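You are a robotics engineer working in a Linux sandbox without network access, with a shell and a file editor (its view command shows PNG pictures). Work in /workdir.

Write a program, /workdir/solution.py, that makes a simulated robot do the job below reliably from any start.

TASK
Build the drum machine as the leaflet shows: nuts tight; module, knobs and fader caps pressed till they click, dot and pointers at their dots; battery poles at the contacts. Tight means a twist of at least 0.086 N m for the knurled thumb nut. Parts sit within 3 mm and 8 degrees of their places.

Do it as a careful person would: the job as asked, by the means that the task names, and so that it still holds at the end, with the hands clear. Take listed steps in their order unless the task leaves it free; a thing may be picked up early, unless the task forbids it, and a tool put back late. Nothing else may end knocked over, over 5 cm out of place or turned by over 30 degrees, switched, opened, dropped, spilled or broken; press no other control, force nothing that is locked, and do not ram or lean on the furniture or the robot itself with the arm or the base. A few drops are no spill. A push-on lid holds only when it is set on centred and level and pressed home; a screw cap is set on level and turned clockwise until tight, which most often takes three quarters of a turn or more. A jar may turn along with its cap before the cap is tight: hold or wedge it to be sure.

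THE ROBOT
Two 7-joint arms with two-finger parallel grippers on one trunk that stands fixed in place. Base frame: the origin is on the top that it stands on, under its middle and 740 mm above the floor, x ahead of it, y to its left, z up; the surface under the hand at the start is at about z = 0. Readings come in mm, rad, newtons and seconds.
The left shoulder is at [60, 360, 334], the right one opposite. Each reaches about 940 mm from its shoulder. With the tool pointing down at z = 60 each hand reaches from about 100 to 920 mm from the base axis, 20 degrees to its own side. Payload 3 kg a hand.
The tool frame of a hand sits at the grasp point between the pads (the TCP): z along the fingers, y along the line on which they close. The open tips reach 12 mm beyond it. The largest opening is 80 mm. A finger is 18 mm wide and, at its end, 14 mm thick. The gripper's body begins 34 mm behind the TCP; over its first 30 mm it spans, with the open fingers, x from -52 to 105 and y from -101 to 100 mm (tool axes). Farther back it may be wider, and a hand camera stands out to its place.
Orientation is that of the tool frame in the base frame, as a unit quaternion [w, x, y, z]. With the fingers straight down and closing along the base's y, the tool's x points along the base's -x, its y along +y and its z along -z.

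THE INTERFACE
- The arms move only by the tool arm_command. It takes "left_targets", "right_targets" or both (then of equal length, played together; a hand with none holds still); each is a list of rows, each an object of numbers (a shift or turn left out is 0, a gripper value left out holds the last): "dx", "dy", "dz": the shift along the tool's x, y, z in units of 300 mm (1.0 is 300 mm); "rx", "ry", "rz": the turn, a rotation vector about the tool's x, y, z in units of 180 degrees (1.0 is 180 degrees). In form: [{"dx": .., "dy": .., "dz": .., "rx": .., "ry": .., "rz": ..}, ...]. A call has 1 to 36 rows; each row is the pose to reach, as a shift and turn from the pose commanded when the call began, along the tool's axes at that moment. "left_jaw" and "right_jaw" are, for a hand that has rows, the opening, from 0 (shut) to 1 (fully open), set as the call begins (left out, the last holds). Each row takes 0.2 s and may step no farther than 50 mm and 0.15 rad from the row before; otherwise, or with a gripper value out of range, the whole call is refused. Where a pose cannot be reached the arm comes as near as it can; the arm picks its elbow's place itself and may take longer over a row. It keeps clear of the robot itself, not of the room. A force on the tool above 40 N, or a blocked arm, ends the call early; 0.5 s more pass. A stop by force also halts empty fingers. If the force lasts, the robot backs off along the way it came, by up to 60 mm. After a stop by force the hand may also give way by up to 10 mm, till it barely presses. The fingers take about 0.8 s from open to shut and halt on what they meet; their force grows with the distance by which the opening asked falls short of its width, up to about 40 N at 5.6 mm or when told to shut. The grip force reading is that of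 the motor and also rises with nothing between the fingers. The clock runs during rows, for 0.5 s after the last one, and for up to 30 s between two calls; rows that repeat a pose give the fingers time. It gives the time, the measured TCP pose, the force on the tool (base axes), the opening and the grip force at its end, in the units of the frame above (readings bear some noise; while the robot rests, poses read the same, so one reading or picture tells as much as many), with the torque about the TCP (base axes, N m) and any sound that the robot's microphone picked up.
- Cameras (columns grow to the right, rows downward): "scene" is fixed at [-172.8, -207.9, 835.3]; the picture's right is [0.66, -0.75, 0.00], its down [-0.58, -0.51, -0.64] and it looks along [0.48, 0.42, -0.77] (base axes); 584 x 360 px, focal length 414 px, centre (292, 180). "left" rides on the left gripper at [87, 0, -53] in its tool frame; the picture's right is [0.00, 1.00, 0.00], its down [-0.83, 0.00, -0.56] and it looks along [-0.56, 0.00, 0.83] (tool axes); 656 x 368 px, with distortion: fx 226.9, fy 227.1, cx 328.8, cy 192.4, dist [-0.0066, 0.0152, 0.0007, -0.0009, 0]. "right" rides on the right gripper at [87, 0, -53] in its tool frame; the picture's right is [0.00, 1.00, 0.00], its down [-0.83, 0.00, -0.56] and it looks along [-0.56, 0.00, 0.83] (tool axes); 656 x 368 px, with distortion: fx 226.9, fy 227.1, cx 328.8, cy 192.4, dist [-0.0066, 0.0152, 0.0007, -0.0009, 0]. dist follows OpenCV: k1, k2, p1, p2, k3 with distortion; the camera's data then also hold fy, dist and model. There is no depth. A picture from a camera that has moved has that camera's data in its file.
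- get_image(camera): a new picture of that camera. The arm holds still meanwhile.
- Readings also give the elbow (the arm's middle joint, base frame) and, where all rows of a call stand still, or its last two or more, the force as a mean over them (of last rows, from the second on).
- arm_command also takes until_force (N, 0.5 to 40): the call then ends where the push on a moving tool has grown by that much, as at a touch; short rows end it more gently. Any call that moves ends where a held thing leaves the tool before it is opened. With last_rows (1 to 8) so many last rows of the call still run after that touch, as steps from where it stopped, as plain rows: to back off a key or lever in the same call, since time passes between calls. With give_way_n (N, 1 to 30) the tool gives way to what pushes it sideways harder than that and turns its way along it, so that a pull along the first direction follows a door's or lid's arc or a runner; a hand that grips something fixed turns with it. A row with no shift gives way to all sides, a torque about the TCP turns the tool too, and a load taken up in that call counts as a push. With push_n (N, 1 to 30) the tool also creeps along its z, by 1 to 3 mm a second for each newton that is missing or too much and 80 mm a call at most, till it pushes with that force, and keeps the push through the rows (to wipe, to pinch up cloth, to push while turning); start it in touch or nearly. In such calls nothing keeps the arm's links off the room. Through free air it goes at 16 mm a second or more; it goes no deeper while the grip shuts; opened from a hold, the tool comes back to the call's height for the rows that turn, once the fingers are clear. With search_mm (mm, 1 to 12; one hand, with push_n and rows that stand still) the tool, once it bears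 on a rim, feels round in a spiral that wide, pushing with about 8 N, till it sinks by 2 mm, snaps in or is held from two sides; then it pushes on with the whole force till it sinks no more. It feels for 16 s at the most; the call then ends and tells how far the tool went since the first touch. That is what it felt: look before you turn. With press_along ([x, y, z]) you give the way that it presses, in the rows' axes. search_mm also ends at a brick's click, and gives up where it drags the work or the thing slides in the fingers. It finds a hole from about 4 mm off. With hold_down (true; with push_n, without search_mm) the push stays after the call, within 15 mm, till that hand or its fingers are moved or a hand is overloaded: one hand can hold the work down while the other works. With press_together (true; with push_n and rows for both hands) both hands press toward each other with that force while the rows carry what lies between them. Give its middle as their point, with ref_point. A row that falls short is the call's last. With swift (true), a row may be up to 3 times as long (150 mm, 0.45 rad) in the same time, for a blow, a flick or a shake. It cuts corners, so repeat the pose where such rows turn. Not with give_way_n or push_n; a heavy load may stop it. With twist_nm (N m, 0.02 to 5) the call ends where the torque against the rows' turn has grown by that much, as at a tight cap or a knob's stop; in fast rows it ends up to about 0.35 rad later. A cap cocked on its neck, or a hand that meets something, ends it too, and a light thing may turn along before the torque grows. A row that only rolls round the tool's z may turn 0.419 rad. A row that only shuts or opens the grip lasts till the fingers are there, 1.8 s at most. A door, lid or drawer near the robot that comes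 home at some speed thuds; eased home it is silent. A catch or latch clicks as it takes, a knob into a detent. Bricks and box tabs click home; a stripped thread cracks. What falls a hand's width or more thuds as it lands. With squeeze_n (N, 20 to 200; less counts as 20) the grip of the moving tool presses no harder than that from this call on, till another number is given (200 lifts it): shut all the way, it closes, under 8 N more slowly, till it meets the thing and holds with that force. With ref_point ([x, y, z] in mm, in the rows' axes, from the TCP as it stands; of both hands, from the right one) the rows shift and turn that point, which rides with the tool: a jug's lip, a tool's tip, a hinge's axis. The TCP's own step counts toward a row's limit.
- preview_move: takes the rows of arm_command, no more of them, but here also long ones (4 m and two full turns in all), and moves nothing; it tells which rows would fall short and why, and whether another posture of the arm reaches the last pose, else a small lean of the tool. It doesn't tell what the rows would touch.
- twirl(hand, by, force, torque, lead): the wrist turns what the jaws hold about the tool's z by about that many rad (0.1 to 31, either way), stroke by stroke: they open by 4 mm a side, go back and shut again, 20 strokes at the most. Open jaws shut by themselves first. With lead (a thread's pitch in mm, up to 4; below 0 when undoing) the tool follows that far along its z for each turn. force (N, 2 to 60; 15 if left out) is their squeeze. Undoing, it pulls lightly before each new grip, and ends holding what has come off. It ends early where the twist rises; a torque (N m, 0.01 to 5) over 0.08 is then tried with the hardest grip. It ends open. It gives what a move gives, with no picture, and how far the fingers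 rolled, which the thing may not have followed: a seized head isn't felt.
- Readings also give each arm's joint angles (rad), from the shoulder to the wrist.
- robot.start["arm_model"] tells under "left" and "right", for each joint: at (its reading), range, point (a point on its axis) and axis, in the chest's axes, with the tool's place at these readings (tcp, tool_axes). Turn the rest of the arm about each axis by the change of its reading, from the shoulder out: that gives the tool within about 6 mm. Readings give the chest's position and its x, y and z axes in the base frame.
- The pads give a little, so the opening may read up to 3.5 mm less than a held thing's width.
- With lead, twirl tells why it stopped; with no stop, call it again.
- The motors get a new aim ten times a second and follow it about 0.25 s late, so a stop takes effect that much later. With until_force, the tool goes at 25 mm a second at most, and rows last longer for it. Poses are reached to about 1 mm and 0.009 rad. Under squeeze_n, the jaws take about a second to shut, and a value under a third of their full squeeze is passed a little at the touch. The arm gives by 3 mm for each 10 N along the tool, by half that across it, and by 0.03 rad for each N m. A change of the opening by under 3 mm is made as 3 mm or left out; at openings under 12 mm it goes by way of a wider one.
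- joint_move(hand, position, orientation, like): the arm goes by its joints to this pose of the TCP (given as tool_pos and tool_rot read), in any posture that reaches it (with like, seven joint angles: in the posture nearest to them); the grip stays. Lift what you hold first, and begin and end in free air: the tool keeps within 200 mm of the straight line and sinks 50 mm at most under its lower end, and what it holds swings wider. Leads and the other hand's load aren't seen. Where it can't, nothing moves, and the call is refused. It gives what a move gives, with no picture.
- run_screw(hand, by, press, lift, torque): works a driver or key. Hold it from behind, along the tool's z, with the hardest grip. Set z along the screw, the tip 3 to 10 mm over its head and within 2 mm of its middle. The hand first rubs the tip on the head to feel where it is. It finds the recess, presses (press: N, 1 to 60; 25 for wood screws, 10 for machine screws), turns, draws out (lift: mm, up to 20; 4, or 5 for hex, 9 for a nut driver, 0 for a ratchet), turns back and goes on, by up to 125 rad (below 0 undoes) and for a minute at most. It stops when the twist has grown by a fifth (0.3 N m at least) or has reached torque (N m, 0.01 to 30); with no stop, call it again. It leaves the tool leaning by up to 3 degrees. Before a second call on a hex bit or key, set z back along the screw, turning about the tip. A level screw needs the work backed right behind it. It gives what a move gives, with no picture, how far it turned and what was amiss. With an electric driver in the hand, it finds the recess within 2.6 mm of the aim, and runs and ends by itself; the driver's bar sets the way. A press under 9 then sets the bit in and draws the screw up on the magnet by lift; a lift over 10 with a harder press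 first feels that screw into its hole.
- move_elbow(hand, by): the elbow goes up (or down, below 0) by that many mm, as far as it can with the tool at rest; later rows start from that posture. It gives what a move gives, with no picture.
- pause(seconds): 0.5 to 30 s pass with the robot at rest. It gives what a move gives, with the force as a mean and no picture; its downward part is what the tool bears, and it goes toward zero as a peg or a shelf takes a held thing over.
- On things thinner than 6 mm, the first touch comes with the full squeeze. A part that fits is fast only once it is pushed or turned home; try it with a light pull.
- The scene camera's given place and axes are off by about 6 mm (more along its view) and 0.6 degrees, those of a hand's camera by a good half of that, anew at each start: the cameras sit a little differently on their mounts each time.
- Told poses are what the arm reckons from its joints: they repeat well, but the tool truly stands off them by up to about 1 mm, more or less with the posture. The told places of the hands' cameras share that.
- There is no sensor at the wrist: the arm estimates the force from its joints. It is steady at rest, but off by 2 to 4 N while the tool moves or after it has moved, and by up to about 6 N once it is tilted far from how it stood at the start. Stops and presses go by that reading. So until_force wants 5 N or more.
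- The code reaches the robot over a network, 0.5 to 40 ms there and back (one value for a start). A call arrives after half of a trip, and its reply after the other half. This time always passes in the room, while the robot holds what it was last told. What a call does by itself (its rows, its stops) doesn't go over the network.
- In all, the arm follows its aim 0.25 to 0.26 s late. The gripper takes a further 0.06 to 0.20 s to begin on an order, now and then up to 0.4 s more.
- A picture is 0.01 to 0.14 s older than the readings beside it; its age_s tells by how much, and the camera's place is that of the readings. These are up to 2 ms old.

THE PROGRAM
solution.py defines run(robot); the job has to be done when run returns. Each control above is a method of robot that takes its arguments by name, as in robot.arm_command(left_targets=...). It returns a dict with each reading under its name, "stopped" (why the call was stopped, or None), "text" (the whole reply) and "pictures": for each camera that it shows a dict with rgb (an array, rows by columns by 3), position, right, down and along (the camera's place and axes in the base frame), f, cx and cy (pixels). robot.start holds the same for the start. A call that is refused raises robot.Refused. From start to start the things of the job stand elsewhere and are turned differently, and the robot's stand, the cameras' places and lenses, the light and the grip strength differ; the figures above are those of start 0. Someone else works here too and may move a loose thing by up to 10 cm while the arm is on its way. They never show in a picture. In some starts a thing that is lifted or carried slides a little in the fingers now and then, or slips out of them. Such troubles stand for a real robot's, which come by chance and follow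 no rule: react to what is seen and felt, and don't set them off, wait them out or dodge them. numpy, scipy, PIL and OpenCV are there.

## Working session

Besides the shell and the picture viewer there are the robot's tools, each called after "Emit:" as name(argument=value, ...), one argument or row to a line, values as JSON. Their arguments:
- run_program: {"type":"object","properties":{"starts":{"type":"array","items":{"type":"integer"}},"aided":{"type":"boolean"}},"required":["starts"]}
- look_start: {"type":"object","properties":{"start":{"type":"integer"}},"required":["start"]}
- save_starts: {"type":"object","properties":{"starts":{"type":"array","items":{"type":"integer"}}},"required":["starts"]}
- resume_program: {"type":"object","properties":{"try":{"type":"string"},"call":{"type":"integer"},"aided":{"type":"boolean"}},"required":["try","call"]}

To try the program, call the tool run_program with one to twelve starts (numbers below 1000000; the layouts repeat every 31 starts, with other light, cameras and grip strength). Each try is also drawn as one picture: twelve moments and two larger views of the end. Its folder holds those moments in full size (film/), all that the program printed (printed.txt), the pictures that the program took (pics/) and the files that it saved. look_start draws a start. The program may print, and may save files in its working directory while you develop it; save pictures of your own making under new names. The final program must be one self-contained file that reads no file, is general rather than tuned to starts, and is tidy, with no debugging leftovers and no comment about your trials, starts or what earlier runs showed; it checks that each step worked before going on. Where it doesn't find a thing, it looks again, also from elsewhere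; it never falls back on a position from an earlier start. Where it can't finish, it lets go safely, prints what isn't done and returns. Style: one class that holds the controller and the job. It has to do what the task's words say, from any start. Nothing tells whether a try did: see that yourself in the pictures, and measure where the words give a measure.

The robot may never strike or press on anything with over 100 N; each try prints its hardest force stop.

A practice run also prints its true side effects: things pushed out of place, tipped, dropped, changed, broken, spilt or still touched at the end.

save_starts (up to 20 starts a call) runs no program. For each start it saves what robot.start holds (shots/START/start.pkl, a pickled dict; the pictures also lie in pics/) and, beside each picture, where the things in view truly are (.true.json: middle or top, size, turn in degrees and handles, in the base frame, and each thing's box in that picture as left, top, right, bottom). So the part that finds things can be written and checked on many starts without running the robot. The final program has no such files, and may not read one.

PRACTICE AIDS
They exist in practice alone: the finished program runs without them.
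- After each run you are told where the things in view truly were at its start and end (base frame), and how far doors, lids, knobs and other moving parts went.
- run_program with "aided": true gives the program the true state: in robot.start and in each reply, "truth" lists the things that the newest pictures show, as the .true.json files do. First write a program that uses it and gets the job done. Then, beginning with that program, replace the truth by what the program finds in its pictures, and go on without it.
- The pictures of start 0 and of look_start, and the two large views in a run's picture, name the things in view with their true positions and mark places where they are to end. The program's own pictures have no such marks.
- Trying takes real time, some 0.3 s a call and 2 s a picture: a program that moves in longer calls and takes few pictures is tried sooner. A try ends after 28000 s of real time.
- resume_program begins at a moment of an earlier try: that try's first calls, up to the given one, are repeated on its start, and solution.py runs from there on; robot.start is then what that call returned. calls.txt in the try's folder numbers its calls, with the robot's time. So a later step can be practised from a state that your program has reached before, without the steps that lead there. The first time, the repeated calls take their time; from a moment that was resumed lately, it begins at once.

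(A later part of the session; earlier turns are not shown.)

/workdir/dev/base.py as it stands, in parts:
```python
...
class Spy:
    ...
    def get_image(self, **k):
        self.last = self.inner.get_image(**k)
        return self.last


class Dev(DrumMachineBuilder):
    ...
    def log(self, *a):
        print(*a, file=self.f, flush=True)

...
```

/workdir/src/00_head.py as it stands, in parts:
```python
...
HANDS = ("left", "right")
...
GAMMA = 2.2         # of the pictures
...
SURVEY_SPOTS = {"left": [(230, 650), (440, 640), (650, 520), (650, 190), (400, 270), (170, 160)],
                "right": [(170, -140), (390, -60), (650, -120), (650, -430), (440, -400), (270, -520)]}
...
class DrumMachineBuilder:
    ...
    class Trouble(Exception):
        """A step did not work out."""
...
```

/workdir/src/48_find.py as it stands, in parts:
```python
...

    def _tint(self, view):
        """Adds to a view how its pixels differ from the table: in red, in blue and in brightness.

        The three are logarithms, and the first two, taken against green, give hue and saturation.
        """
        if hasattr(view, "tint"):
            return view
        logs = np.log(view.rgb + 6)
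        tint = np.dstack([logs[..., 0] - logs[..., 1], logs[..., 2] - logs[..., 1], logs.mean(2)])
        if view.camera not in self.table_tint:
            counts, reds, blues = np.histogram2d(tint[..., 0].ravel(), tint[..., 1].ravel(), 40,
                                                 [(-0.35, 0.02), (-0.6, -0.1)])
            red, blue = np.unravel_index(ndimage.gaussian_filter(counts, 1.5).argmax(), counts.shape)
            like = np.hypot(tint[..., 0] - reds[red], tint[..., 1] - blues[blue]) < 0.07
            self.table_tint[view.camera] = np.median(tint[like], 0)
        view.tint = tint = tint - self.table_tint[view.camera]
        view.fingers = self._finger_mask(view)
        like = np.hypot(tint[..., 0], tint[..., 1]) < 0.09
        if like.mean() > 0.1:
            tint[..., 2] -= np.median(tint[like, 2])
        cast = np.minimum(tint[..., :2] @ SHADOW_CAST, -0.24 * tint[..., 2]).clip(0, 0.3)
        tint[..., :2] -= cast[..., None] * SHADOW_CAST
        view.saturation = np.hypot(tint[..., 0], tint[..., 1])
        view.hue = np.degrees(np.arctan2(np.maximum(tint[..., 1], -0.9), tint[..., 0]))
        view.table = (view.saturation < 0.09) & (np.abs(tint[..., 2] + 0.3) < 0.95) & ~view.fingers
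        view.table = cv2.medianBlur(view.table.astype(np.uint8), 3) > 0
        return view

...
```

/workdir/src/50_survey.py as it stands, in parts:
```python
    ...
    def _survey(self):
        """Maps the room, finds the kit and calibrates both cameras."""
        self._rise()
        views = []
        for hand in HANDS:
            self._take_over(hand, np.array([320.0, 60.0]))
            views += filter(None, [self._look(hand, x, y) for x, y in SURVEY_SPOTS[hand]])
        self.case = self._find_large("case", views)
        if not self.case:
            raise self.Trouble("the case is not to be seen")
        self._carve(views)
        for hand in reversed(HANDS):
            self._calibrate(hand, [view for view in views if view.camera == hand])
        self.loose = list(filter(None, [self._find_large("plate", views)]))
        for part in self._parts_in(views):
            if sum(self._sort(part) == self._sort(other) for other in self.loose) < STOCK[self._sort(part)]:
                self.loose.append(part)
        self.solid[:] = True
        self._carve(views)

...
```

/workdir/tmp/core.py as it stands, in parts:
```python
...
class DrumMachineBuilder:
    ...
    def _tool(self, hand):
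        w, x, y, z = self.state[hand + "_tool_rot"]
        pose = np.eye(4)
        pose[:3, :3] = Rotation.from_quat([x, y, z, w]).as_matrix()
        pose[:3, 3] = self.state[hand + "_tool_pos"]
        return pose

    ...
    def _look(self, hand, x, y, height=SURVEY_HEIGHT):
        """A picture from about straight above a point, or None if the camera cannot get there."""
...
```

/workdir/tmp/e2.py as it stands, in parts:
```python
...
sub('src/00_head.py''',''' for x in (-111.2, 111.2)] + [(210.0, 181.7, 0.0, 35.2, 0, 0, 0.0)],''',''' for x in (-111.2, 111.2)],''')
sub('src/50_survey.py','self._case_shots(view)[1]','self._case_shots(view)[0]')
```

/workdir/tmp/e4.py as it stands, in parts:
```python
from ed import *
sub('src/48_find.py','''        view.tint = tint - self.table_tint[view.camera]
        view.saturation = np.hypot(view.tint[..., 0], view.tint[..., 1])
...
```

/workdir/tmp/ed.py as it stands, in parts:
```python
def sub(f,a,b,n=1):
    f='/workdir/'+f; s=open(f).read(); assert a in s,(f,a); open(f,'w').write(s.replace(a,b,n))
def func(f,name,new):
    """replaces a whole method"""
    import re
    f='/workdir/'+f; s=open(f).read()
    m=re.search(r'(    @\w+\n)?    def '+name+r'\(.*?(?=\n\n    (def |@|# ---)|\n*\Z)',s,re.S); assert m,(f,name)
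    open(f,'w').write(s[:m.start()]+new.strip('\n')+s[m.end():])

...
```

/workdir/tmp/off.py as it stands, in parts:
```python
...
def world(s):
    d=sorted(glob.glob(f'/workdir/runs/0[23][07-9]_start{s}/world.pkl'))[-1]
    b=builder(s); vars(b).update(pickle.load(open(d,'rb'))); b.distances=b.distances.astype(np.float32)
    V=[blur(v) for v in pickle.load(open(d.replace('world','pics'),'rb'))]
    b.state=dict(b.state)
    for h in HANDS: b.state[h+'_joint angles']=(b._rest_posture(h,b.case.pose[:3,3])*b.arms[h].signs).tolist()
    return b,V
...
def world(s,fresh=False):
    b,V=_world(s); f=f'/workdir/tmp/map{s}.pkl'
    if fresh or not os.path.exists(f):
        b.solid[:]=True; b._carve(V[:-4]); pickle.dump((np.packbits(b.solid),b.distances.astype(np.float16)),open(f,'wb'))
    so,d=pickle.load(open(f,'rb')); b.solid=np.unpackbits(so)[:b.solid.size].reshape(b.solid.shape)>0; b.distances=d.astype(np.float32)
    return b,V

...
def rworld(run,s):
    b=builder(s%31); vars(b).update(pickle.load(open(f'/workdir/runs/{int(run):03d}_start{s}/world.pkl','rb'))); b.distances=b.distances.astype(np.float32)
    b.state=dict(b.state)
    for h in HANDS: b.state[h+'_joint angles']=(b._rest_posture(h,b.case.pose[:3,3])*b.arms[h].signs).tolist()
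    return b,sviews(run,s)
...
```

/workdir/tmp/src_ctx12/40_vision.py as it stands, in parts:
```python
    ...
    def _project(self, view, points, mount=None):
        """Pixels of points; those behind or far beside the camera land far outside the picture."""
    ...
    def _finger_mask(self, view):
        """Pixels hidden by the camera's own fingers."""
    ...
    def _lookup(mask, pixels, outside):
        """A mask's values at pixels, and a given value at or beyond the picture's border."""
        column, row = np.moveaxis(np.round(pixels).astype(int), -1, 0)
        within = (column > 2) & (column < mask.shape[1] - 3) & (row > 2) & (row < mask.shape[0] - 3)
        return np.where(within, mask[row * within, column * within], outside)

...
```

```bash
cd /workdir && cat src/40_vision.py src/45_case.py src/25_room.py; grep -n scene src/*.py; cat tmp/off.py tmp/t114.py tmp/ed.py
```

```text
    # ------------------------------------------------------------------ pictures and model fits

    def _snap(self, camera):
        picture = self.robot.get_image(camera=camera)["pictures"][camera]
        rgb = picture["rgb"].astype(np.float32)
        view = SimpleNamespace(
            camera=camera, rgb=cv2.GaussianBlur(rgb, (0, 0), 0.6),
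            light=cv2.GaussianBlur((rgb / 255) ** GAMMA, (0, 0), 0.6),
            centre=np.array(picture["position"], float),
            axes=np.stack([picture["right"], picture["down"], picture["along"]], 1),
            focal=np.array([picture["f"], picture.get("fy", picture["f"])]),
            middle=np.array([picture["cx"], picture["cy"]]),
            dist=np.array(picture.get("dist", np.zeros(5)), float), tool=None, width=0.0)
        if camera in HANDS:
            view.tool, view.width = self._tool(camera), self.state[camera + "_width"]
        return view

    def _eye(self, view, mount=None):
        """Place and axes of a view's camera, corrected by how it sits on its mount."""
        mount = self.mount[view.camera] if mount is None else mount
        return view.centre + view.axes @ mount[:3], view.axes @ cv2.Rodrigues(np.radians(mount[3:]))[0]

    def _project(self, view, points, mount=None):
        """Pixels of points; those behind or far beside the camera land far outside the picture."""
        centre, axes = self._eye(view, mount)
        local = (np.asarray(points) - centre) @ axes
        depth = np.maximum(local[..., 2], 1.0)
        x, y = local[..., 0] / depth, local[..., 1] / depth
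        k1, k2, p1, p2, k3 = view.dist
        square = np.minimum(x * x + y * y, 3.2)
        gain = 1 + square * (k1 + square * (k2 + square * k3))
        near = square < 3.2
        bent = np.stack([x * gain + near * (2 * p1 * x * y + p2 * (square + 2 * x * x)),
                         y * gain + near * (2 * p2 * x * y + p1 * (square + 2 * y * y))], -1)
        return np.clip(bent * view.focal + view.middle, -5000, 5000)

    def _backproject(self, view, pixel, height):
        """The point at a height that a pixel shows."""
        (fx, fy), (cx, cy) = view.focal, view.middle
        lens = np.array([[fx, 0, cx], [0, fy, cy], [0, 0, 1]])
        x, y = cv2.undistortPoints(np.array([[pixel]], float), lens, view.dist)[0, 0]
        centre, axes = self._eye(view)
        ray = axes @ [x, y, 1.0]
        return centre + ray * (height - centre[2]) / min(ray[2], -1e-3)

    def _paint(self, view, hulls, grow=0):
        """Mask of the pixels covered by convex point sets."""
        mask = np.zeros(view.rgb.shape[:2], np.uint8)
        for points in hulls:
            pixels = cv2.convexHull(np.round(self._project(view, points) * 8).astype(np.int32))
            cv2.fillConvexPoly(mask, pixels, 1, shift=3)
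        if grow:
            mask = cv2.dilate(mask, np.ones((2 * grow + 1,) * 2, np.uint8))
        return mask > 0

    def _hulls(self, kind, pose, shapes=SOLIDS):
        return [self._apply(pose, self._corners(solid)) for solid in shapes[kind]]

    def _finger_mask(self, view):
        """Pixels hidden by the camera's own fingers."""
        if view.tool is None:
            return np.zeros(view.rgb.shape[:2], bool)
        pieces = [[(9, 0, 12), (9, 14, 12), (9, 0, -5), (9, 14, -5)],
                  [(9, 8, -5), (9, 15, -5), (11, 10, -22), (11, 27, -22), (11, 10, -45), (11, 27, -45)]]
        return self._paint(view, [
            self._apply(view.tool, [(face * x, side * (y + view.width / 2), z)
                                    for x, y, z in piece for face in (1, -1)])
            for piece in pieces for side in (1, -1)], grow=3)

    @staticmethod
    def _sample(image, pixels):
        pixels = np.asarray(pixels, np.float32)
        return cv2.remap(image, pixels[..., 0], pixels[..., 1], cv2.INTER_LINEAR,
                         borderMode=cv2.BORDER_REPLICATE)

    @staticmethod
    def _lookup(mask, pixels, outside):
        """A mask's values at pixels, and a given value at or beyond the picture's border."""
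        column, row = np.moveaxis(np.round(pixels).astype(int), -1, 0)
        within = (column > 2) & (column < mask.shape[1] - 3) & (row > 2) & (row < mask.shape[0] - 3)
        return np.where(within, mask[row * within, column * within], outside)

    def _across(self, view, poses, edges, mount=None):
        """The pixels of a model's edge points in one or many poses, and the ways along and out of the edges."""
        pixels, ahead = (self._project(view, points @ np.swapaxes(poses[..., :3, :3], -1, -2) + poses[..., None, :3, 3], mount)
                         for points in (edges[:, :3], edges[:, :3] + 0.2 * edges[:, 3:]))
        way = (ahead - pixels) / (np.linalg.norm(ahead - pixels, axis=-1, keepdims=True) + 1e-9)
        return pixels, way, way[..., ::-1] * [-1, 1]

    def _hunt(self, shots, pose, ways, turns=(0,)):
        """The pose, shifted by some multiples of given ways and turned, that puts its edges on the strongest steps."""
        shifts = np.array([np.sum(parts, 0) for parts in product(*(np.outer(counts, way) for way, counts in ways))])
        best = -np.inf, pose
        for turn in turns:
            poses = np.tile(pose @ self._pose(yaw=turn), (len(shifts), 1, 1))
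            poses[:, :3, 3] += shifts
            scores = np.zeros(len(poses))
            for view, image, edges, hidden in shots:
                pixels, _, out = self._across(view, poses, edges(pose))
                inner, outer = (self._sample(image, pixels + side * out) ** (1 / GAMMA) for side in (-1, 1))
                step = np.linalg.norm(inner - outer, axis=2) if image.ndim == 3 else np.maximum(inner - outer, 0)
                scores += np.where(self._lookup(hidden, pixels, True), 0.15, np.sqrt(np.minimum(step, 0.25))).sum(1)
            best = max(best, (scores.max(), poses[scores.argmax()]), key=lambda pair: pair[0])
        return best[1]

    def _edge_hits(self, view, image, pose, edges, reach, hidden, mount):
        """Searches across each model edge for the step in the picture that belongs to it.

        In an image of one channel the inner side has to be the brighter one; in a colour image
        the step is sought between the colours on its two sides.
        """
        pixels, way, out = self._across(view, pose, edges, mount)
        offsets = np.arange(-reach - 1.5, reach + 1.51, 0.25)
        across = pixels[:, None] + offsets[:, None] * out[:, None]
        profile = sum(self._sample(image, across + step * way[:, None]) for step in (-1, 0, 1)) / 3
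        level = profile.reshape(len(profile), -1).mean(1) + 0.004
        profile = (profile.T * 255 / GAMMA * level ** (1 / GAMMA - 1)).T
        if profile.ndim == 3:
            contrast = profile[:, :4].mean(1) - profile[:, -4:].mean(1)
            contrast /= np.linalg.norm(contrast, axis=1, keepdims=True) + 1e-6
            profile = np.einsum("nkc,nc->nk", profile, contrast)
        fall = profile[:, :-8] - profile[:, 8:]
        best = fall.argmax(1)
        peak = np.clip(best, 2, fall.shape[1] - 3)
        before, top, after = (fall[np.arange(len(peak)), peak + step] for step in (-2, 0, 2))
        offset = offsets[4 + peak] + 0.25 * (before - after) / np.minimum(before - 2 * top + after, -1e-3)
        visible = ~self._lookup(hidden, pixels, True)
        return SimpleNamespace(edges=edges, pixels=pixels + offset[:, None] * out, out=out, visible=visible,
                               good=visible & (best == peak) & (top > 7))

    def _fit(self, shots, pose, freedoms, reaches, mount=None, stiffness=0.0):
        """Fits a pose, and a camera's mount if one is given, to the edges in some pictures.

        A shot is (view, image, function giving the model's edges for a pose, hidden pixels), and
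        the freedoms are twists. Returns the pose, the mount and the share of edges that match.
        """
        freedoms = np.array(freedoms, float).reshape(-1, 6)
        count = len(freedoms)
        values = np.zeros(count + (0 if mount is None else 6))
        prior = np.r_[np.full(count, stiffness), [0.1] * 3, [1.0] * 3][:len(values)] + 1e-3

        def unpack(values):
            return (self._twisted(pose, values[:count] @ freedoms),
                    None if mount is None else mount + values[count:])

        def misses(values):
            placed, seat = unpack(values)
            return np.concatenate([
                ((self._project(shot[0], self._apply(placed, hit.edges[hit.good, :3]), seat)
                  - hit.pixels[hit.good]) * hit.out[hit.good]).sum(1) for shot, hit in zip(shots, hits)])

        for reach in reaches:
            placed, seat = unpack(values)
            hits = [self._edge_hits(view, image, placed, edges(placed), reach, hidden, seat)
                    for view, image, edges, hidden in shots]
            for _ in range(3):
                miss = misses(values)
                slope = np.stack([(misses(values + step) - miss) / 0.01 for step in 0.01 * np.eye(len(values))], 1)
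                weight = 1 / (1 + (miss / max(0.5, reach / 4)) ** 2)
                values = values - np.linalg.solve((slope.T * weight) @ slope + np.diag(prior),
                                                  (slope.T * weight) @ miss + prior * values)
        matched = int((np.abs(misses(values)) < 1.0).sum())
        placed, seat = unpack(values)
        return SimpleNamespace(pose=placed, mount=seat, matched=matched,
                               share=matched / max(1, sum(hit.visible.sum() for hit in hits)))


    # ------------------------------------------------------------------ models to fit

    def _part_shots(self, view, kind):
        """Shots of a part: of its top's rim, which no shadow blurs, and of its mark."""
        hidden = self._finger_mask(view)
        if kind == "plate":
            return [(view, view.light.min(2), lambda pose: self._plate_edges(view, pose), hidden)]
        rim = self._rim(SOLIDS[kind][0], 1.5)
        shots = [(view, view.light, lambda pose: rim, hidden)]
        if kind in MARKS:
            mark = MARKS[kind]
            edges = self._along(self._ring(*mark.shape)[::mark.sign], 0.7, margin=0.3 * bool(mark.shape[1]))
            crisp = {"knob": edges[:, 1] < 7.5, "battery": edges[:, 0] > -9}
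            edges = edges[crisp[kind]] if kind in crisp else edges
            shots.append((view, view.light[..., mark.channel].copy(), lambda pose: edges, hidden))
        return shots

    def _rim(self, solid, spacing):
        """Edge points round the top of a solid, half way over its rounded edge."""
        length, width, _, top, x, y, radius = solid
        ring = self._ring(length - 0.6 * radius, width and width - 0.6 * radius, x, y, top - 0.3 * radius)
        return self._along(ring, spacing, margin=(radius + 0.5) * bool(width))

    def _plate_edges(self, view, pose):
        """The plate's printed dots, and those edges of its face that hide their own walls."""
        top = SOLIDS["plate"][0][3]
        openings = [self._ring(32.2, 32.2, x, y, top) for x, y in SWITCHES]
        openings += [self._ring(5.3, 60.3, x, 0.0, top) for x, _ in STEMS]
        rows = np.vstack([self._along(self._ring(*SOLIDS["plate"][0][:2], z=top), 4.0, margin=2.0)]
                         + [self._along(ring[::-1], 2.5, margin=1.0) for ring in openings]
                         + [self._along(self._ring(8.4, 0, x, y, top)[::-1], 2.0) for x, y in SHAFTS])
        toward = self._apply(np.linalg.inv(pose), self._eye(view)[0]) - rows[:, :3]
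        rows = rows[toward[:, 0] * rows[:, 4] < toward[:, 1] * rows[:, 3]]
        return np.vstack([rows] + [self._along(self._ring(4.1, 0, x, 82.75, top)[::-2], 2.0) for x, _ in SHAFTS])

    def _board_edges(self):
        """Outlines of the bright things on the case's board."""
        rings = [self._ring(15.7, 15.7, x, y, 30.3) for x, y in SWITCHES]
        rings += [self._ring(9.4, 71.4, x, 0.0, 32.7) for x, _ in STEMS]
        rings.append(self._ring(37.6, 17.7, *SOCKET, 21.6))
        straight = [self._along(ring, 3.0, margin=2.0) for ring in rings]
        round_ = [self._along(self._ring(15.1, 0, x, y, 30.3), 3.0) for x, y in SHAFTS]
        return np.vstack(straight + round_)

    def _case_shots(self, view, hide=()):
        """Shots of the case's face as it is by now, the board or the plate, and of its cheeks."""
        steps = self.done + [self.placed] * bool(self.placed)
        fitted = [hull for step in steps if step.kind != "plate" for hull in self._hulls(step.kind, self._seat(step))]
        hidden = self._finger_mask(view) | self._paint(view, [*hide, *fitted], grow=2)
        rims = np.vstack([self._rim(solid, 5.0) for solid in SOLIDS["case"]])
        cheeks = view, view.light, lambda pose: rims, hidden
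        for step in steps:
            if step.kind == "plate":
                return [(view, view.light.min(2), lambda pose: self._plate_edges(
                    view, pose @ self._pose(*step.seat)) + [*step.seat, 0, 0, 0], hidden), cheeks]
        board = self._board_edges()
        return [(view, view.light[..., 0].copy(), lambda pose: board, hidden), cheeks]

    def _seat(self, step, turn=0.0):
        return self.case.pose @ self._pose(*step.seat, turn)
    # ------------------------------------------------------------------ room to move in

    def _spheres(self, hand, joints, opening=FULL_OPENING, load=None):
        """Middles and radii of the spheres that cover an arm, its fingers and points of a load."""
        chain = self._chain(hand, joints)
        fingers = FINGER_SPHERES + [0, opening / 2, 0, 0]
        extra = [fingers, fingers * [1, -1, 1, 1]] + ([] if load is None else [np.c_[load, np.ones(len(load))]])
        model = np.vstack([ARM_SPHERES, np.insert(np.vstack(extra), 0, 6, axis=1)])
        link = model[:, 0].astype(int)
        shoulder = np.broadcast_to(self.arms[hand].shoulder, chain.elbow.shape)
        origins = np.stack([shoulder] * 3 + [chain.elbow, chain.wrist, chain.wrist, chain.tool[:, :3, 3]], 1)
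        turns = np.stack(chain.links, 1)
        return origins[:, link] + np.einsum("nsij,sj->nsi", turns[:, link], model[:, 1:4]), model[:, 4]

    def _base_spheres(self, hand):
        x, y, _ = self.arms[hand].shoulder
        return np.array([(x - 75, y, 40, 85), (x, y, 20, 87), (x, y, 60, 85), (x, y, 100, 81), (x, y, 140, 81),
                         (x, y, 180, 80), (x, y, 240, 64), (x, y, 300, 62)], float)

    @staticmethod
    def _gap(middles, radii, others):
        """For each row of spheres, the least distance to some other spheres."""
        squares = ((middles ** 2).sum(2)[..., None] - 2 * middles @ others[:, :3].T + (others[:, :3] ** 2).sum(1))
        return (np.sqrt(np.maximum(squares, 0)) - radii[:, None] - others[:, 3]).min((1, 2))

    def _robot_gap(self, hand, middles, radii, other_joints=None):
        """How far an arm stays from the other one and from its own base."""
        other = self._other(hand)
        theirs, sizes = self._spheres(other, self._joints(other) if other_joints is None else other_joints)
        rest = np.vstack([np.c_[theirs[0], sizes], self._base_spheres(other)])
        own = np.vstack([self._base_spheres(hand)] + [np.c_[middles[:1, :2].mean(1), [[62.0]]]])
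        upper = np.linalg.norm(middles[:, 8:, None] - middles[:, None, :3], axis=3) - radii[8:, None] - radii[:3]
        return np.minimum.reduce([self._gap(middles, radii, rest), self._gap(middles[:, 8:], radii[8:], own),
                                  upper.min((1, 2))])

    def _room_gap(self, middles, radii, ignore=()):
        """How far spheres stay from the wall, the post, what the map holds and the things of the kit."""
        gap = np.minimum((self.wall - middles[..., 0] - radii).min(1), self._gap(middles, radii, POST_SPHERES))
        cells = np.round((middles[..., :2] - MAP_CORNER) / MAP_CELL).astype(int)
        cells = np.clip(cells, 0, np.array(MAP_SHAPE) - 1)
        above = np.maximum(middles[..., 2] - MAP_LEVELS[:, None, None] - 10, 0)
        mapped = np.hypot(self.distances[:, cells[..., 0], cells[..., 1]], above).min(0)
        gap = np.minimum(gap, (mapped - radii).min(1) + self.leeway)
        low = middles[..., 2].min(0) - radii < 110
        if low.any():
            for thing in self._things():
                if not any(thing is other for other in ignore):
                    gap = np.minimum(gap, (self._distance(thing, middles[:, low]) - radii[low]).min(1))
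        return gap

    def _gaps(self, hand, joints, opening, load=None, ignore=(), other_joints=None):
        """For rows of joint angles, how far an arm stays from the robot and the room, and each sphere from the table."""
        middles, radii = self._spheres(hand, joints, opening, load)
        return (self._robot_gap(hand, middles, radii, other_joints), self._room_gap(middles[:, 4:], radii[4:], ignore),
                middles[..., 2] - radii)

    def _distance(self, thing, points):
        """Distances of points from a thing, below zero inside it."""
        local = (points - thing.pose[:3, 3]) @ thing.pose[:3, :3]
        least = np.inf
        for length, width, foot, top, x, y, _ in BULK.get(thing.kind, SOLIDS[thing.kind]):
            off = np.abs(local - [x, y, (foot + top) / 2])
            if not width:
                off[..., 0], off[..., 1] = np.linalg.norm(off[..., :2], axis=-1), -length
            out = off - [length / 2, width / 2, (top - foot) / 2]
            least = np.minimum(least, np.linalg.norm(np.maximum(out, 0), axis=-1) + np.minimum(out.max(-1), 0))
        return least

    def _things(self):
        return self.loose + ([self.case] if self.case else [])

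    @staticmethod
    def _other(hand):
        return HANDS[hand == "left"]

src/00_head.py:160:        self.mount = {camera: np.zeros(6) for camera in (*HANDS, "scene")}
import sys,pickle,numpy as np,cv2
sys.path.insert(0,'/workdir/tmp')
from types import SimpleNamespace as NS
from core import *
from mont import mont
np.set_printoptions(precision=2, suppress=True, linewidth=220)
def builder(start=5,cls=DrumMachineBuilder):
    st=pickle.load(open(f'/workdir/shots/{start}/start.pkl','rb'))
    return cls(NS(start=st))
def blur(v):
    w=NS(**vars(v)); w.raw=v.rgb; w.rgb=cv2.GaussianBlur(v.rgb.astype(np.float32),(0,0),.6); w.light=cv2.GaussianBlur((v.rgb.astype(np.float32)/255)**2.2,(0,0),.6); return w
def views(run):
    import glob
    d=glob.glob(f'/workdir/runs/{int(run):03d}_*')[0]
    return [blur(v) for v in pickle.load(open(d+'/pics.pkl','rb'))]
def oldview(p):
    T=np.eye(4); T[:3,3],T[:3,:3]=p[p['cam']+'_pose']
    return blur(NS(camera=p['cam'],rgb=p['rgb'],centre=np.array(p['position'],float),axes=np.stack([p['right'],p['down'],p['along']],1),focal=np.array([p['f'],p.get('fy',p['f'])]),middle=np.array([p['cx'],p['cy']]),dist=np.array(p.get('dist',np.zeros(5))),tool=T,width=p[p['cam']+'_w'],tag=p['tag']))
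def gam(im,g=0.65): return (255*(np.clip(im,0,255)/255.)**g).astype(np.uint8)
def crop(b,v,centre,half=40,s=5,pts=(),g=.65,mount=None):
    u=b._project(v,centre,mount); x0,y0=u-half
    M=np.array([[s,0,-x0*s],[0,s,-y0*s]],float)
    im=np.ascontiguousarray(gam(cv2.warpAffine(v.raw,M,(int(2*half*s),)*2,flags=cv2.INTER_CUBIC),g)[...,::-1])
    for P,col in pts:
        for q in (b._project(v,P,mount) if P.shape[1]==3 else P): cv2.circle(im,(int(round((q[0]-x0)*s)),int(round((q[1]-y0)*s))),1,col,-1)
    return im
def ortho(b,v,pose,box,s=4,z=0,g=.65):
    x0,x1,y0,y1=box
    X,Y=np.meshgrid(x0+(np.arange(int((x1-x0)*s))+.5)/s,y1-(np.arange(int((y1-y0)*s))+.5)/s)
    uv=b._project(v,b._apply(pose,np.stack([X,Y,np.full_like(X,z)],-1))).astype(np.float32)
    return np.ascontiguousarray(gam(cv2.remap(v.raw,uv[...,0],uv[...,1],cv2.INTER_CUBIC),g)[...,::-1])
def sh(b,p): return f"{p[:3,3]} y{b._yaw(p):.2f} t{np.degrees(np.arccos(min(1,abs(p[2,2])))):.1f}"
def sviews(run,s):
    return [blur(v) for v in pickle.load(open(f'/workdir/runs/{int(run):03d}_start{s}/pics.pkl','rb'))]
import glob
def world(s):
    d=sorted(glob.glob(f'/workdir/runs/0[23][07-9]_start{s}/world.pkl'))[-1]
    b=builder(s); vars(b).update(pickle.load(open(d,'rb'))); b.distances=b.distances.astype(np.float32)
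    V=[blur(v) for v in pickle.load(open(d.replace('world','pics'),'rb'))]
    b.state=dict(b.state)
    for h in HANDS: b.state[h+'_joint angles']=(b._rest_posture(h,b.case.pose[:3,3])*b.arms[h].signs).tolist()
    return b,V
import os
_world=world
def world(s,fresh=False):
    b,V=_world(s); f=f'/workdir/tmp/map{s}.pkl'
    if fresh or not os.path.exists(f):
        b.solid[:]=True; b._carve(V[:-4]); pickle.dump((np.packbits(b.solid),b.distances.astype(np.float16)),open(f,'wb'))
    so,d=pickle.load(open(f,'rb')); b.solid=np.unpackbits(so)[:b.solid.size].reshape(b.solid.shape)>0; b.distances=d.astype(np.float32)
    return b,V

import json,re
class Lazy:
    def __init__(s,d):
        s.files=sorted([f for f in glob.glob(d+'/pics/*.png') if not os.path.basename(f).startswith('000')],key=lambda f:int(os.path.basename(f).split('_')[0]))
        if os.path.exists(d+'/meta.pkl'): s.meta=pickle.load(open(d+'/meta.pkl','rb'))
        else:
            s.meta=[]; w={'l':80.,'r':80.}; case=pickle.load(open(d+'/world.pkl','rb'))['case'].pose
            for l in open(d+'/log.txt'):
                m=re.match(r' +#\d+ \S+ ([lr]) \{.* w([-\d.]+) g',l)
                if m: w[m[1]]=float(m[2])
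                m=re.match(r' +#\d+ pic (\d+) (\w+) (.*)',l)
                if m:
                    p=json.load(open(s.files[int(m[1])][:-3]+'json')); ax=np.stack([p['right'],p['down'],p['along']],1)
                    T=np.eye(4); T[:3,:3]=ax@np.array([[0,1,0],[-.829,0,-.559],[-.559,0,.829]]); T[:3,3]=p['position']-T[:3,:3]@CAMERA
                    s.meta.append(NS(camera=m[2],centre=np.array(p['position']),axes=ax,focal=np.array([p['f'],p['fy']]),middle=np.array([p['cx'],p['cy']]),dist=np.array(p['dist'],float),tool=T,width=w[m[2][0]],tag=m[3],index=int(m[1]),case=case,loose=[],done=0,truth=None))
    def __len__(s): return len(s.meta)
    def __getitem__(s,i):
        if isinstance(i,slice): return [s[k] for k in range(*i.indices(len(s)))]
        v=NS(**vars(s.meta[i])); v.rgb=cv2.imread(s.files[s.meta[i].index])[...,::-1].copy(); return blur(v)
_sviews=sviews
def sviews(run,s):
    d=f'/workdir/runs/{int(run):03d}_start{s}'
    return _sviews(run,s) if int(run)<36 else Lazy(d)
def rworld(run,s):
    b=builder(s%31); vars(b).update(pickle.load(open(f'/workdir/runs/{int(run):03d}_start{s}/world.pkl','rb'))); b.distances=b.distances.astype(np.float32)
    b.state=dict(b.state)
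    for h in HANDS: b.state[h+'_joint angles']=(b._rest_posture(h,b.case.pose[:3,3])*b.arms[h].signs).tolist()
    return b,sviews(run,s)
_world2=world
def world(s,fresh=False):
    """the newest survey of a layout"""
    ds=[d for d in sorted(glob.glob('/workdir/runs/*_start*/world.pkl')) if int(d.split('/')[-2].split('start')[1])%31==s and int(d.split('/')[-2][:3])>=36]
    if not ds: return _world2(s,fresh)
    r,st=ds[-1].split('/')[-2].split('_start'); b,V=rworld(r,int(st)); b.runid=(r,st)
    return b,V[:16]
def resurvey(s,fresh=False):
    """a layout's survey worked out anew from its pictures (cached)"""
    b,V=world(s); f=f'/workdir/tmp/re{s}.pkl'
    if fresh or not os.path.exists(f):
        W=[v for v in V if v.tag=='survey' and v.centre[2]>400][:12]
        b.loose=[b._thing('plate','cream',p.pose) for p in b.loose if p.kind=='plate']
        for p in b._parts_in(W):
            if sum(b._sort(p)==b._sort(o) for o in b.loose)<STOCK[b._sort(p)]: b.loose.append(p)
        b.solid[:]=True; b._carve(W); pickle.dump((b.loose,np.packbits(b.solid),b.distances.astype(np.float16)),open(f,'wb'))
    b.loose,so,d=pickle.load(open(f,'rb')); b.solid=np.unpackbits(so)[:b.solid.size].reshape(b.solid.shape)>0; b.distances=d.astype(np.float32)
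    return b,V
from off import *
import glob
for d in sorted(glob.glob('/workdir/runs/04[678]_start*')):
    run,s=d.split('/')[-1].split('_start'); s=int(s)
    b,V=rworld(run,s); out=[]
    for h in HANDS:
        K=[k for k in V.meta[:12] if k.camera==h and k.tag=='survey']; m=[]
        for k in K:
            v=V[k.index]; logs=np.log(v.rgb[::2,::2]+6); r,bl=logs[...,0]-logs[...,1],logs[...,2]-logs[...,1]
            c,R,B=np.histogram2d(r.ravel(),bl.ravel(),60,[(-.6,.3),(-.9,.1)]); i,j=np.unravel_index(ndimage.gaussian_filter(c,1.5).argmax(),c.shape); m.append((R[i],B[j]))
        m=np.array(m); out.append(f"{h[0]} used {b.table_tint[h][:2]} modes r{m[:,0]} b{m[:,1]}")
    bad=any(np.hypot(*(b.table_tint[h][:2]-0))>0 for h in HANDS)
    print(s,' | '.join(out) if s in(236,238,232,208) else [b.table_tint[h][:2] for h in HANDS])
def sub(f,a,b,n=1):
    f='/workdir/'+f; s=open(f).read(); assert a in s,(f,a); open(f,'w').write(s.replace(a,b,n))
def func(f,name,new):
    """replaces a whole method"""
    import re
    f='/workdir/'+f; s=open(f).read()
    m=re.search(r'(    @\w+\n)?    def '+name+r'\(.*?(?=\n\n    (def |@|# ---)|\n*\Z)',s,re.S); assert m,(f,name)
    open(f,'w').write(s[:m.start()]+new.strip('\n')+s[m.end():])

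def drop(f,name):
    import re
    f='/workdir/'+f; s=open(f).read()
    m=re.search(r'\n\n(    @\w+\n)?    def '+name+r'\(.*?(?=\n\n    (def |@|# ---)|\n*\Z)',s,re.S); assert m,(f,name)
    open(f,'w').write(s[:m.start()]+s[m.end():])
```

```bash
cd /workdir && cat dev/base.py dev/xlib.py; cat tmp/t111.py; cat lg.sh sm.sh; ls; df -h . | tail -1
```

```text
import pickle, time, traceback
np.set_printoptions(precision=2, suppress=True, linewidth=220)


class Spy:
    def __init__(self, robot):
        self.inner = robot

    def __getattr__(self, name):
        return getattr(self.inner, name)

    def get_image(self, **k):
        self.last = self.inner.get_image(**k)
        return self.last


class Dev(DrumMachineBuilder):
    def __init__(self, robot):
        self.f = open('log.txt', 'w'); self.pics = []; self.tag = ''; self.t0 = time.time(); self.ncall = 0
        self.truth = robot.start.get('truth')
        super().__init__(Spy(robot))

    def log(self, *a):
        print(*a, file=self.f, flush=True)

    def show(self, pose):
        tilt = np.degrees(np.arccos(np.clip(abs(pose[2, 2]), 0, 1)))
        return f"{pose[:3, 3]} y{self._yaw(pose):.1f} t{tilt:.1f}"

    def _call(self, control, **arguments):
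        t = time.time()
        hand = arguments.get('hand') or ('left' if 'left_targets' in arguments else 'right')
        opts = {k: (len(v) if k.endswith('targets') else (round(v * 80, 1) if k.endswith('jaw') else v)) for k, v in arguments.items() if k not in ('hand', 'orientation', 'like', 'position')}
        try:
            r = super()._call(control, **arguments)
        except self.Trouble as e:
            self.log('   REFUSED', control, opts, e, *(('to', np.array(arguments['position']), 'q', np.array(arguments['like']) * self.arms[hand].signs, 'from', self._joints(hand), 'other', self._joints(self._other(hand))) if control == 'joint_move' else ())); raise
        self.ncall += 1
        extra = ' | '.join(l for l in r['text'].split('\n') if not l.startswith(('left_', 'right_', 'chest', 'clock', 'left joints', 'right joints', 'truth')))
        self.log(f"  #{self.ncall} {control[:5]} {hand[0]} {opts} -> {self.show(self._tool(hand))} F{r[hand+'_force']} T{r[hand+'_torque']} w{r[hand+'_width']} g{r[hand+'_grip_force']} q{self._joints(hand)} t{r['clock']:.0f} r{time.time()-t:.1f}", ('STOP ' + str(r['stopped'])) if r['stopped'] else '', extra)
        return r

    def _snap(self, camera):
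        view = super()._snap(camera)
        self.ncall += 1
        self.truth = self.robot.last.get('truth')
        keep = SimpleNamespace(**{k: v for k, v in vars(view).items() if k not in ('rgb', 'light')}); keep.tag = self.tag; keep.truth = self.truth
        keep.mount = self.mount[camera].copy(); keep.case = None
        keep.joints = {h: self._joints(h) for h in HANDS}; keep.tools = {h: self._tool(h) for h in HANDS}
        view.index = keep.index = len(self.pics)
        self.log(f"  #{self.ncall} pic {len(self.pics)} {camera} {self.tag}")
        self.pics.append(keep)
        if len(self.pics) % 25 == 0: self.save()
        return view

    def save(self):
        pickle.dump(self.pics, open('meta.pkl', 'wb'))

    def main(self):
        self.build()


def run(robot):
    job = JOB(robot)
    try:
        job.main()
    except Exception:
        job.log(traceback.format_exc()); print(traceback.format_exc()[-120:])
    finally:
        job.log('real time', round(time.time() - job.t0), 'cpu', round(time.process_time()), 'calls', job.ncall)
        job.save()


JOB = Dev


PL = np.eye(6)[[0, 1, 5]]
XY = np.eye(6)[[0, 1]]


class X(Dev):
    def go(self, hand, pose):
        qs = self._solve(hand, pose)
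        cost = self._strain(hand, qs) + 0.05 * np.abs(qs - self._joints(hand)).sum(1)
        return self._swing(hand, pose, qs[cost.argmin()])

    def true(self, name, k=0):
        t = [t for t in self.truth if name in t['name']][k]
        return self._pose(t['centre'][0], t['centre'][1], 0, t['yaw'])

    def logtruth(self, *names):
        for t in self.truth or []:
            if any(n in t['name'] for n in names):
                self.log('    TRUTH', t['name'], t['centre'], t['yaw'], t['tilt'], t['foot_top_z'])

    def pic(self, hand, tag):
        self.tag = tag
        return self._snap(hand)

    def calib(self, hand, case, yaws):
        E = self._board_edges(); shots = []
        for yaw, z in yaws:
            self.go(hand, self._down(case[0, 3], case[1, 3], z, yaw))
            v = self.pic(hand, 'calib'); shots.append((v, v.rgb[..., 0].copy(), lambda p: E, self._finger_mask(v)))
        f = self._fit(shots, case, PL, [8, 6, 4, 3, 2, 2], np.zeros(6))
        self.mount[hand], self.case = f.mount, f.pose
        self.log('CAL', hand, self.show(f.pose), f.mount.tolist(), f.share)

    def fitpart(self, v, kind, pose, free=PL, reaches=(5, 3, 2)):
        g = self._fit([self._part_shot(v, kind)], pose, free, reaches)
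        self.log('FIT', kind, self.show(g.pose), g.matched, round(g.share, 2))
        return g.pose

    def fitcase(self, v, hide=()):
        g = self._fit(self._case_shots(v, hide), self.case, PL, [4, 2, 2])
        self.log('FIT case', self.show(g.pose), g.matched, round(g.share, 2))
        return g.pose

    def known5(self):
        self.mount['left'] = np.array([2.3, 0.55, -3.6, -0.12, -0.08, 0.06]); self.mount['right'] = np.array([-2.06, 0.26, -2.13, 0.26, 0.27, -0.21]); self.case = self._pose(311.0, 30.2, 0, -90.15)

    def grab(self, h, kind, p, width, tip, gyaw=0, free=PL, squeeze=None):
        p0 = p
        self.go(h, p @ self._down(0, 0, 120, gyaw))
        self._line(h, p @ self._down(0, 0, 55, gyaw), opening=min(80, width + 20))
        p = self.fitpart(self.pic(h, kind + ' hover'), kind, p, free)
        self._line(h, p @ self._down(0, 0, TIP + tip, gyaw))
        self.pic(h, kind + ' before grip')
        self._jaws(h, 0, **({'squeeze_n': squeeze} if squeeze else {}))
        v = self.pic(h, kind + ' gripped')
        held = np.linalg.inv(self._tool(h)) @ p; held[1, 3] = 0
        self._line(h, self._shifted(self.aim[h], z=80))
        if self.state[h + '_width'] < 2: raise self.Trouble('lost')
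        self.pic(h, kind + ' lifted')
        return held

    def bring(self, h, kind, held, tgt, z):
        r = self.go(h, self._shifted(tgt @ np.linalg.inv(held), z=60))
        if r['stopped']: raise self.Trouble('lost')
        self._line(h, self._shifted(tgt @ np.linalg.inv(held), z=z + 10))
        self.pic(h, kind + ' over seat')
        self._line(h, self._shifted(tgt @ np.linalg.inv(held), z=z))
        self.log('  err', self._between(tgt, self._tool(h) @ held))

    def steps(self, h, held, tgt, n, dz=2, fmax=12):
        for k in range(n):
            r = self._line(h, self._shifted(self.aim[h], z=-dz), rest=2)
            self.log('  err', self._between(tgt, self._tool(h) @ held))
            if r['stopped'] or r[h + '_force'][2] > fmax: break

    def fetch(self, h, kind, name, p, width, tip, tgt, z, gyaw=0, free=PL, sym=360, **k):
        for _ in range(3):
            try:
                held = self.grab(h, kind, p, width, tip, gyaw, free, **k)
                self.bring(h, kind, held, tgt, z)
                return held
            except self.Trouble:
                self._line(h, self._shifted(self.aim[h], z=60), opening=80)
                self.pic(h, 'lost')
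                ts = [t for t in self.truth if name in t['name']]
                t = min(ts, key=lambda t: np.hypot(*(np.array(t['centre'][:2]) - self._tool(h)[:2, 3])))
                self.log('LOST', t)
                y0 = self._yaw(p)
                p = self._pose(*t['centre'][:2], 0, y0 if sym == 0 else y0 + (t['yaw'] - y0 + sym / 2) % sym - sym / 2)

    def preview(self, h, pose):
        tw = self._between(self.aim[h], pose).reshape(2, 3) @ self.aim[h][:3, :3] / [[300.], [180.]]
        t = time.time()
        r = self.robot.preview_move(**{h + '_targets': [dict(zip(("dx", "dy", "dz", "rx", "ry", "rz"), tw.ravel().tolist()))]})
        self.log('PREVIEW', h, self.show(pose), r['text'][-230:].split('(row 1:')[-1], round(time.time() - t, 1))
from off import *
from collections import Counter
import glob,re
R=[]
for d in sorted(glob.glob('/workdir/runs/04[1267]_start*')):
    run,s=d.split('/')[-1].split('_start'); s=int(s)
    b,V=rworld(run,s)
    V=[V[k.index] for k in V.meta[:14] if k.tag=='survey' and k.centre[2]>400][:12]
    S=[x for v in V for x in b._sightings(v)]
    P=b._parts_in(V); n=Counter()
    for p in P:
        n[b._sort(p)]+=1
        same=[x.score for x in S if b._sort(x)==b._sort(p) and b._apart(x,p)<16]
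        R.append((s,p.colour,p.kind,n[b._sort(p)]<=STOCK[b._sort(p)],p.score,max(same),np.mean(same),len(same)))
pickle.dump(R,open('t111.pkl','wb'))
for so in STOCK:
    for ok in (True,False):
        A=np.array([r[4:] for r in R if (r[2],r[1])==so and r[3]==ok and r[4]>.8])
        if len(A): print(so,ok,len(A),'score',np.percentile(A[:,0],[0,50,100]),'best',np.percentile(A[:,1],[0,50,100]),'mean',np.percentile(A[:,2],[0,50,100]))
#!/bin/bash
# ./lg.sh RUN START : a run's log without joints/torques
d=$(ls -d /workdir/runs/$1_start${2:-*} | tail -1); echo $d
sed -E "s/ q\[[^]]*\]//; s/ T\[[^]]*\]//; s/'(left|right)_targets': /n/; s/'(left|right)_jaw'/jaw/; s/arm_c //; s/ r[0-9]+\.[0-9]//; s/; the commanded pose is now the measured one//g; s/'until_force'/uf/; s/ t0\.[0-4]//; s/ +/ /g; s/stopped: [^|]*//; s/\[ /[/g; s/the force on the tool changed by as much as was asked[^|]*/TOUCH /; s/ \(the readings are from after the stop\)//; s/ *stops so far: [^|]*//" $d/log.txt
#!/bin/bash
# ./sm.sh RUN START.. : what went unusually in a run
r=$1; shift
for s in "$@"; do echo "== $s"; ./lg.sh $r $s | awk '/^STEP/{st=$2" "$3; if(st==last) next; last=st; n++; tm=$5} /TROUBLE|SLIP|RELAY|GONE|NEW|MOVED|REFUSED|Error|FOUND.*None|VERIFY.*BAD|out of reach|thud|crack|SEARCH/{print "["st"] "$0} /real time/{print "last step", st, tm, $0}' | cut -c1-${W:-170}; done
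__pycache__
build.sh
dev
dg.sh
lg.sh
pics
runs
shots
sm.sh
solution.py
src
start0
tmp
/dev/vda        252G   12G   70G  15% /
```

```bash
cd /workdir/tmp && cat > p200.py <<'EOF'
from ed import *
sub('src/48_find.py','''    def _tint(self, view):
        """Adds to a view how its pixels differ from the table: in red, in blue and in brightness.

        The three are logarithms, and the first two, taken against green, give hue and saturation.
        """
        if hasattr(view, "tint"):
            return view
        logs = np.log(view.rgb + 6)
        tint = np.dstack([logs[..., 0] - logs[..., 1], logs[..., 2] - logs[..., 1], logs.mean(2)])
        if view.camera not in self.table_tint:
            counts, reds, blues = np.histogram2d(tint[..., 0].ravel(), tint[..., 1].ravel(), 40,
                                                 [(-0.35, 0.02), (-0.6, -0.1)])
            red, blue = np.unravel_index(ndimage.gaussian_filter(counts, 1.5).argmax(), counts.shape)
            like = np.hypot(tint[..., 0] - reds[red], tint[..., 1] - blues[blue]) < 0.07
            self.table_tint[view.camera] = np.median(tint[like], 0)
        view.tint = tint = tint - self.table_tint[view.camera]
''','''    @staticmethod
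    def _tones(view):
        """A picture's red and blue, taken against its green, and its brightness; all as logarithms."""
        logs = np.log(view.rgb + 6)
        return np.dstack([logs[..., 0] - logs[..., 1], logs[..., 2] - logs[..., 1], logs.mean(2)])

    def _table_tone(self, views):
        """The commonest tone that a camera's views show on the middle of the table."""
        points = np.array(list(product(range(100, 551, 5), range(-500, 601, 5), [0.0])))
        tones = []
        for view in views:
            pixels = self._project(view, points)
            column, row = pixels[~self._lookup(self._finger_mask(view), pixels, True)].astype(int).T
            tones.append(self._tones(view)[row, column])
        tones = np.vstack(tones)
        counts, reds, blues = np.histogram2d(*tones.T[:2], 200, [(-1, 1), (-1, 1)])
        red, blue = np.unravel_index(ndimage.gaussian_filter(counts, 1.5).argmax(), counts.shape)
        return np.median(tones[np.hypot(tones[:, 0] - reds[red], tones[:, 1] - blues[blue]) < 0.07], 0)

    def _tint(self, view):
        """Adds to a view how its pixels' tones differ from the table's, and from that their hue and saturation."""
        if hasattr(view, "tint"):
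            return view
        view.tint = tint = self._tones(view) - self.table_tint[view.camera]
''')
sub('src/50_survey.py','''            views += filter(None, [self._look(hand, x, y) for x, y in SURVEY_SPOTS[hand]])
''','''            own = list(filter(None, [self._look(hand, x, y) for x, y in SURVEY_SPOTS[hand]]))
            if not own:
                raise self.Trouble(f"the {hand} camera cannot get over the table")
            self.table_tint[hand] = self._table_tone(own)
            views += own
''')
sub('src/00_head.py','''{camera: np.zeros(6) for camera in (*HANDS, "scene")}''','''{hand: np.zeros(6) for hand in HANDS}''')
func('src/40_vision.py','_snap','''
    def _snap(self, camera):
        """A view: a hand's picture, as it is and as amounts of light, with the camera's and the hand's data."""
        picture = self.robot.get_image(camera=camera)["pictures"][camera]
        rgb = picture["rgb"].astype(np.float32)
        return SimpleNamespace(
            camera=camera, rgb=cv2.GaussianBlur(rgb, (0, 0), 0.6),
            light=cv2.GaussianBlur((rgb / 255) ** GAMMA, (0, 0), 0.6),
            centre=np.array(picture["position"], float),
            axes=np.stack([picture["right"], picture["down"], picture["along"]], 1),
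            focal=np.array([picture["f"], picture.get("fy", picture["f"])]),
            middle=np.array([picture["cx"], picture["cy"]]),
            dist=np.array(picture.get("dist", np.zeros(5)), float),
            tool=self._tool(camera), width=self.state[camera + "_width"])
''')
sub('src/40_vision.py','''        if view.tool is None:
            return np.zeros(view.rgb.shape[:2], bool)
''','')
EOF
python3 p200.py && cd .. && ./build.sh && cd tmp && cat > t115.py <<'EOF'
from off import *
import glob
for d in sorted(glob.glob('/workdir/runs/04[12678]_start*')):
    run,s=d.split('/')[-1].split('_start'); s=int(s)
    if not os.path.exists(d+'/world.pkl'): print(run,s,'no world'); continue
    b,V=rworld(run,s); out=[]
    for h in HANDS:
        K=[V[k.index] for k in V.meta[:12] if k.camera==h and k.tag=='survey' and k.centre[2]>400]
        t=b._table_tone(K)
        out.append(f"{h[0]} {len(K)} {t} d {t-b.table_tint[h]}")
    print(run,s,' | '.join(out))
EOF
python3 t115.py
```

```text
2191 solution.py
041 101 l 6 [-0.05 -0.31  4.73] d [0.01 0.01 0.06] | r 6 [-0.02 -0.3   4.75] d [0.   0.01 0.05]
041 117 l 6 [-0.06 -0.29  4.45] d [0.   0.   0.04] | r 6 [-0.05 -0.29  4.48] d [0.   0.01 0.05]
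041 119 l 6 [-0.1  -0.26  4.66] d [0.01 0.   0.08] | r 6 [-0.04 -0.31  4.6 ] d [0.   0.01 0.  ]
041 121 l 6 [-0.09 -0.26  4.53] d [ 0.    0.01 -0.01] | r 6 [ 0.03 -0.34  4.45] d [0.   0.01 0.01]
042 124 l 6 [-0.12 -0.27  4.53] d [0.   0.01 0.02] | r 6 [-0.07 -0.27  4.49] d [0.   0.01 0.12]
042 126 l 6 [-0.12 -0.23  4.62] d [0.   0.01 0.12] | r 6 [-0.09 -0.24  4.51] d [-0.    0.01  0.04]
042 134 l 6 [-0.1  -0.24  4.61] d [-0.    0.01  0.  ] | r 6 [-0.09 -0.25  4.55] d [-0.    0.01  0.04]
042 136 l 6 [-0.1  -0.25  4.65] d [0.   0.01 0.07] | r 6 [-0.09 -0.24  4.7 ] d [-0.    0.   -0.03]
046 155 l 6 [-0.1  -0.27  4.43] d [0.   0.01 0.11] | r 6 [-0.04 -0.3   4.33] d [-0.    0.01 -0.  ]
046 165 l 6 [-0.08 -0.24  4.64] d [ 0.    0.   -0.03] | r 6 [-0.09 -0.23  4.68] d [-0.    0.01  0.  ]
046 171 l 6 [-0.07 -0.3   4.53] d [0.   0.01 0.07] | r 6 [-0.05 -0.3   4.38] d [0.   0.01 0.03]
046 188 l 6 [-0.09 -0.31  4.56] d [ 0.    0.   -0.04] | r 6 [-0.07 -0.31  4.46] d [-0.    0.01  0.02]
047 190 l 6 [-0.11 -0.22  4.7 ] d [-0.    0.01  0.05] | r 6 [-0.13 -0.21  4.6 ] d [0.   0.01 0.05]
047 192 l 6 [-0.05 -0.32  4.49] d [0.   0.01 0.04] | r 6 [-0.   -0.34  4.51] d [0.   0.01 0.03]
047 195 l 6 [-0.07 -0.3   4.57] d [0.   0.01 0.05] | r 6 [-0.07 -0.31  4.56] d [0.   0.01 0.03]
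047 204 l 6 [-0.07 -0.27  4.65] d [0.   0.01 0.05] | r 6 [-0.12 -0.25  4.56] d [-0.    0.01  0.12]
047 206 l 6 [-0.14 -0.24  4.77] d [0.   0.01 0.05] | r 6 [-0.08 -0.31  4.7 ] d [ 0.    0.01 -0.01]
047 208 l 6 [-0.1 -0.3  4.8] d [0.   0.01 0.01] | r 6 [-0.07 -0.3   4.7 ] d [0.   0.01 0.02]
047 209 l 6 [-0.08 -0.28  4.78] d [ 0.    0.01 -0.01] | r 6 [-0.11 -0.24  4.7 ] d [-0.    0.01  0.07]
047 210 l 6 [-0.01 -0.36  4.53] d [-0.    0.01 -0.01] | r 6 [-0.13 -0.28  4.61] d [-0.    0.01  0.05]
048 218 l 6 [-0.16 -0.2   4.5 ] d [0.   0.01 0.04] | r 6 [-0.12 -0.23  4.49] d [-0.    0.01 -0.06]
048 220 l 6 [-0.11 -0.26  4.56] d [0.   0.01 0.07] | r 6 [-0.09 -0.28  4.5 ] d [ 0.    0.01 -0.02]
048 222 l 6 [-0.08 -0.27  4.59] d [0.   0.01 0.  ] | r 6 [-0.1  -0.25  4.48] d [0.   0.01 0.08]
048 224 l 6 [-0.03 -0.33  4.58] d [-0.    0.01  0.07] | r 6 [-0.09 -0.29  4.49] d [-0.    0.01  0.03]
048 228 l 6 [-0.13 -0.22  4.76] d [0.   0.01 0.01] | r 6 [-0.1  -0.23  4.67] d [-0.    0.01  0.03]
048 230 l 6 [-0.09 -0.25  4.7 ] d [0.   0.01 0.07] | r 6 [-0.07 -0.29  4.56] d [ 0.    0.01 -0.  ]
048 232 l 6 [-0.06 -0.3   4.47] d [0.   0.01 0.08] | r 6 [-0.08 -0.28  4.48] d [0.   0.01 0.02]
048 234 l 6 [-0.09 -0.29  4.42] d [-0.12 -0.17 -0.14] | r 6 [-0.03 -0.31  4.51] d [0.   0.01 0.02]
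048 236 l 6 [-0.09 -0.27  4.7 ] d [ 0.    0.01 -0.03] | r 6 [ 0.05 -0.33  4.64] d [0.38 0.18 0.3 ]
048 238 l 6 [-0.1  -0.31  4.52] d [-0.12 -0.16 -0.18] | r 6 [-0.07 -0.31  4.47] d [ 0.    0.01 -0.01]
048 242 l 6 [-0.06 -0.27  4.74] d [0.   0.01 0.02] | r 6 [-0.08 -0.27  4.68] d [-0.    0.01  0.01]
048 244 l 6 [-0.06 -0.29  4.56] d [0.   0.01 0.05] | r 6 [-0.08 -0.28  4.46] d [ 0.    0.01 -0.03]
```

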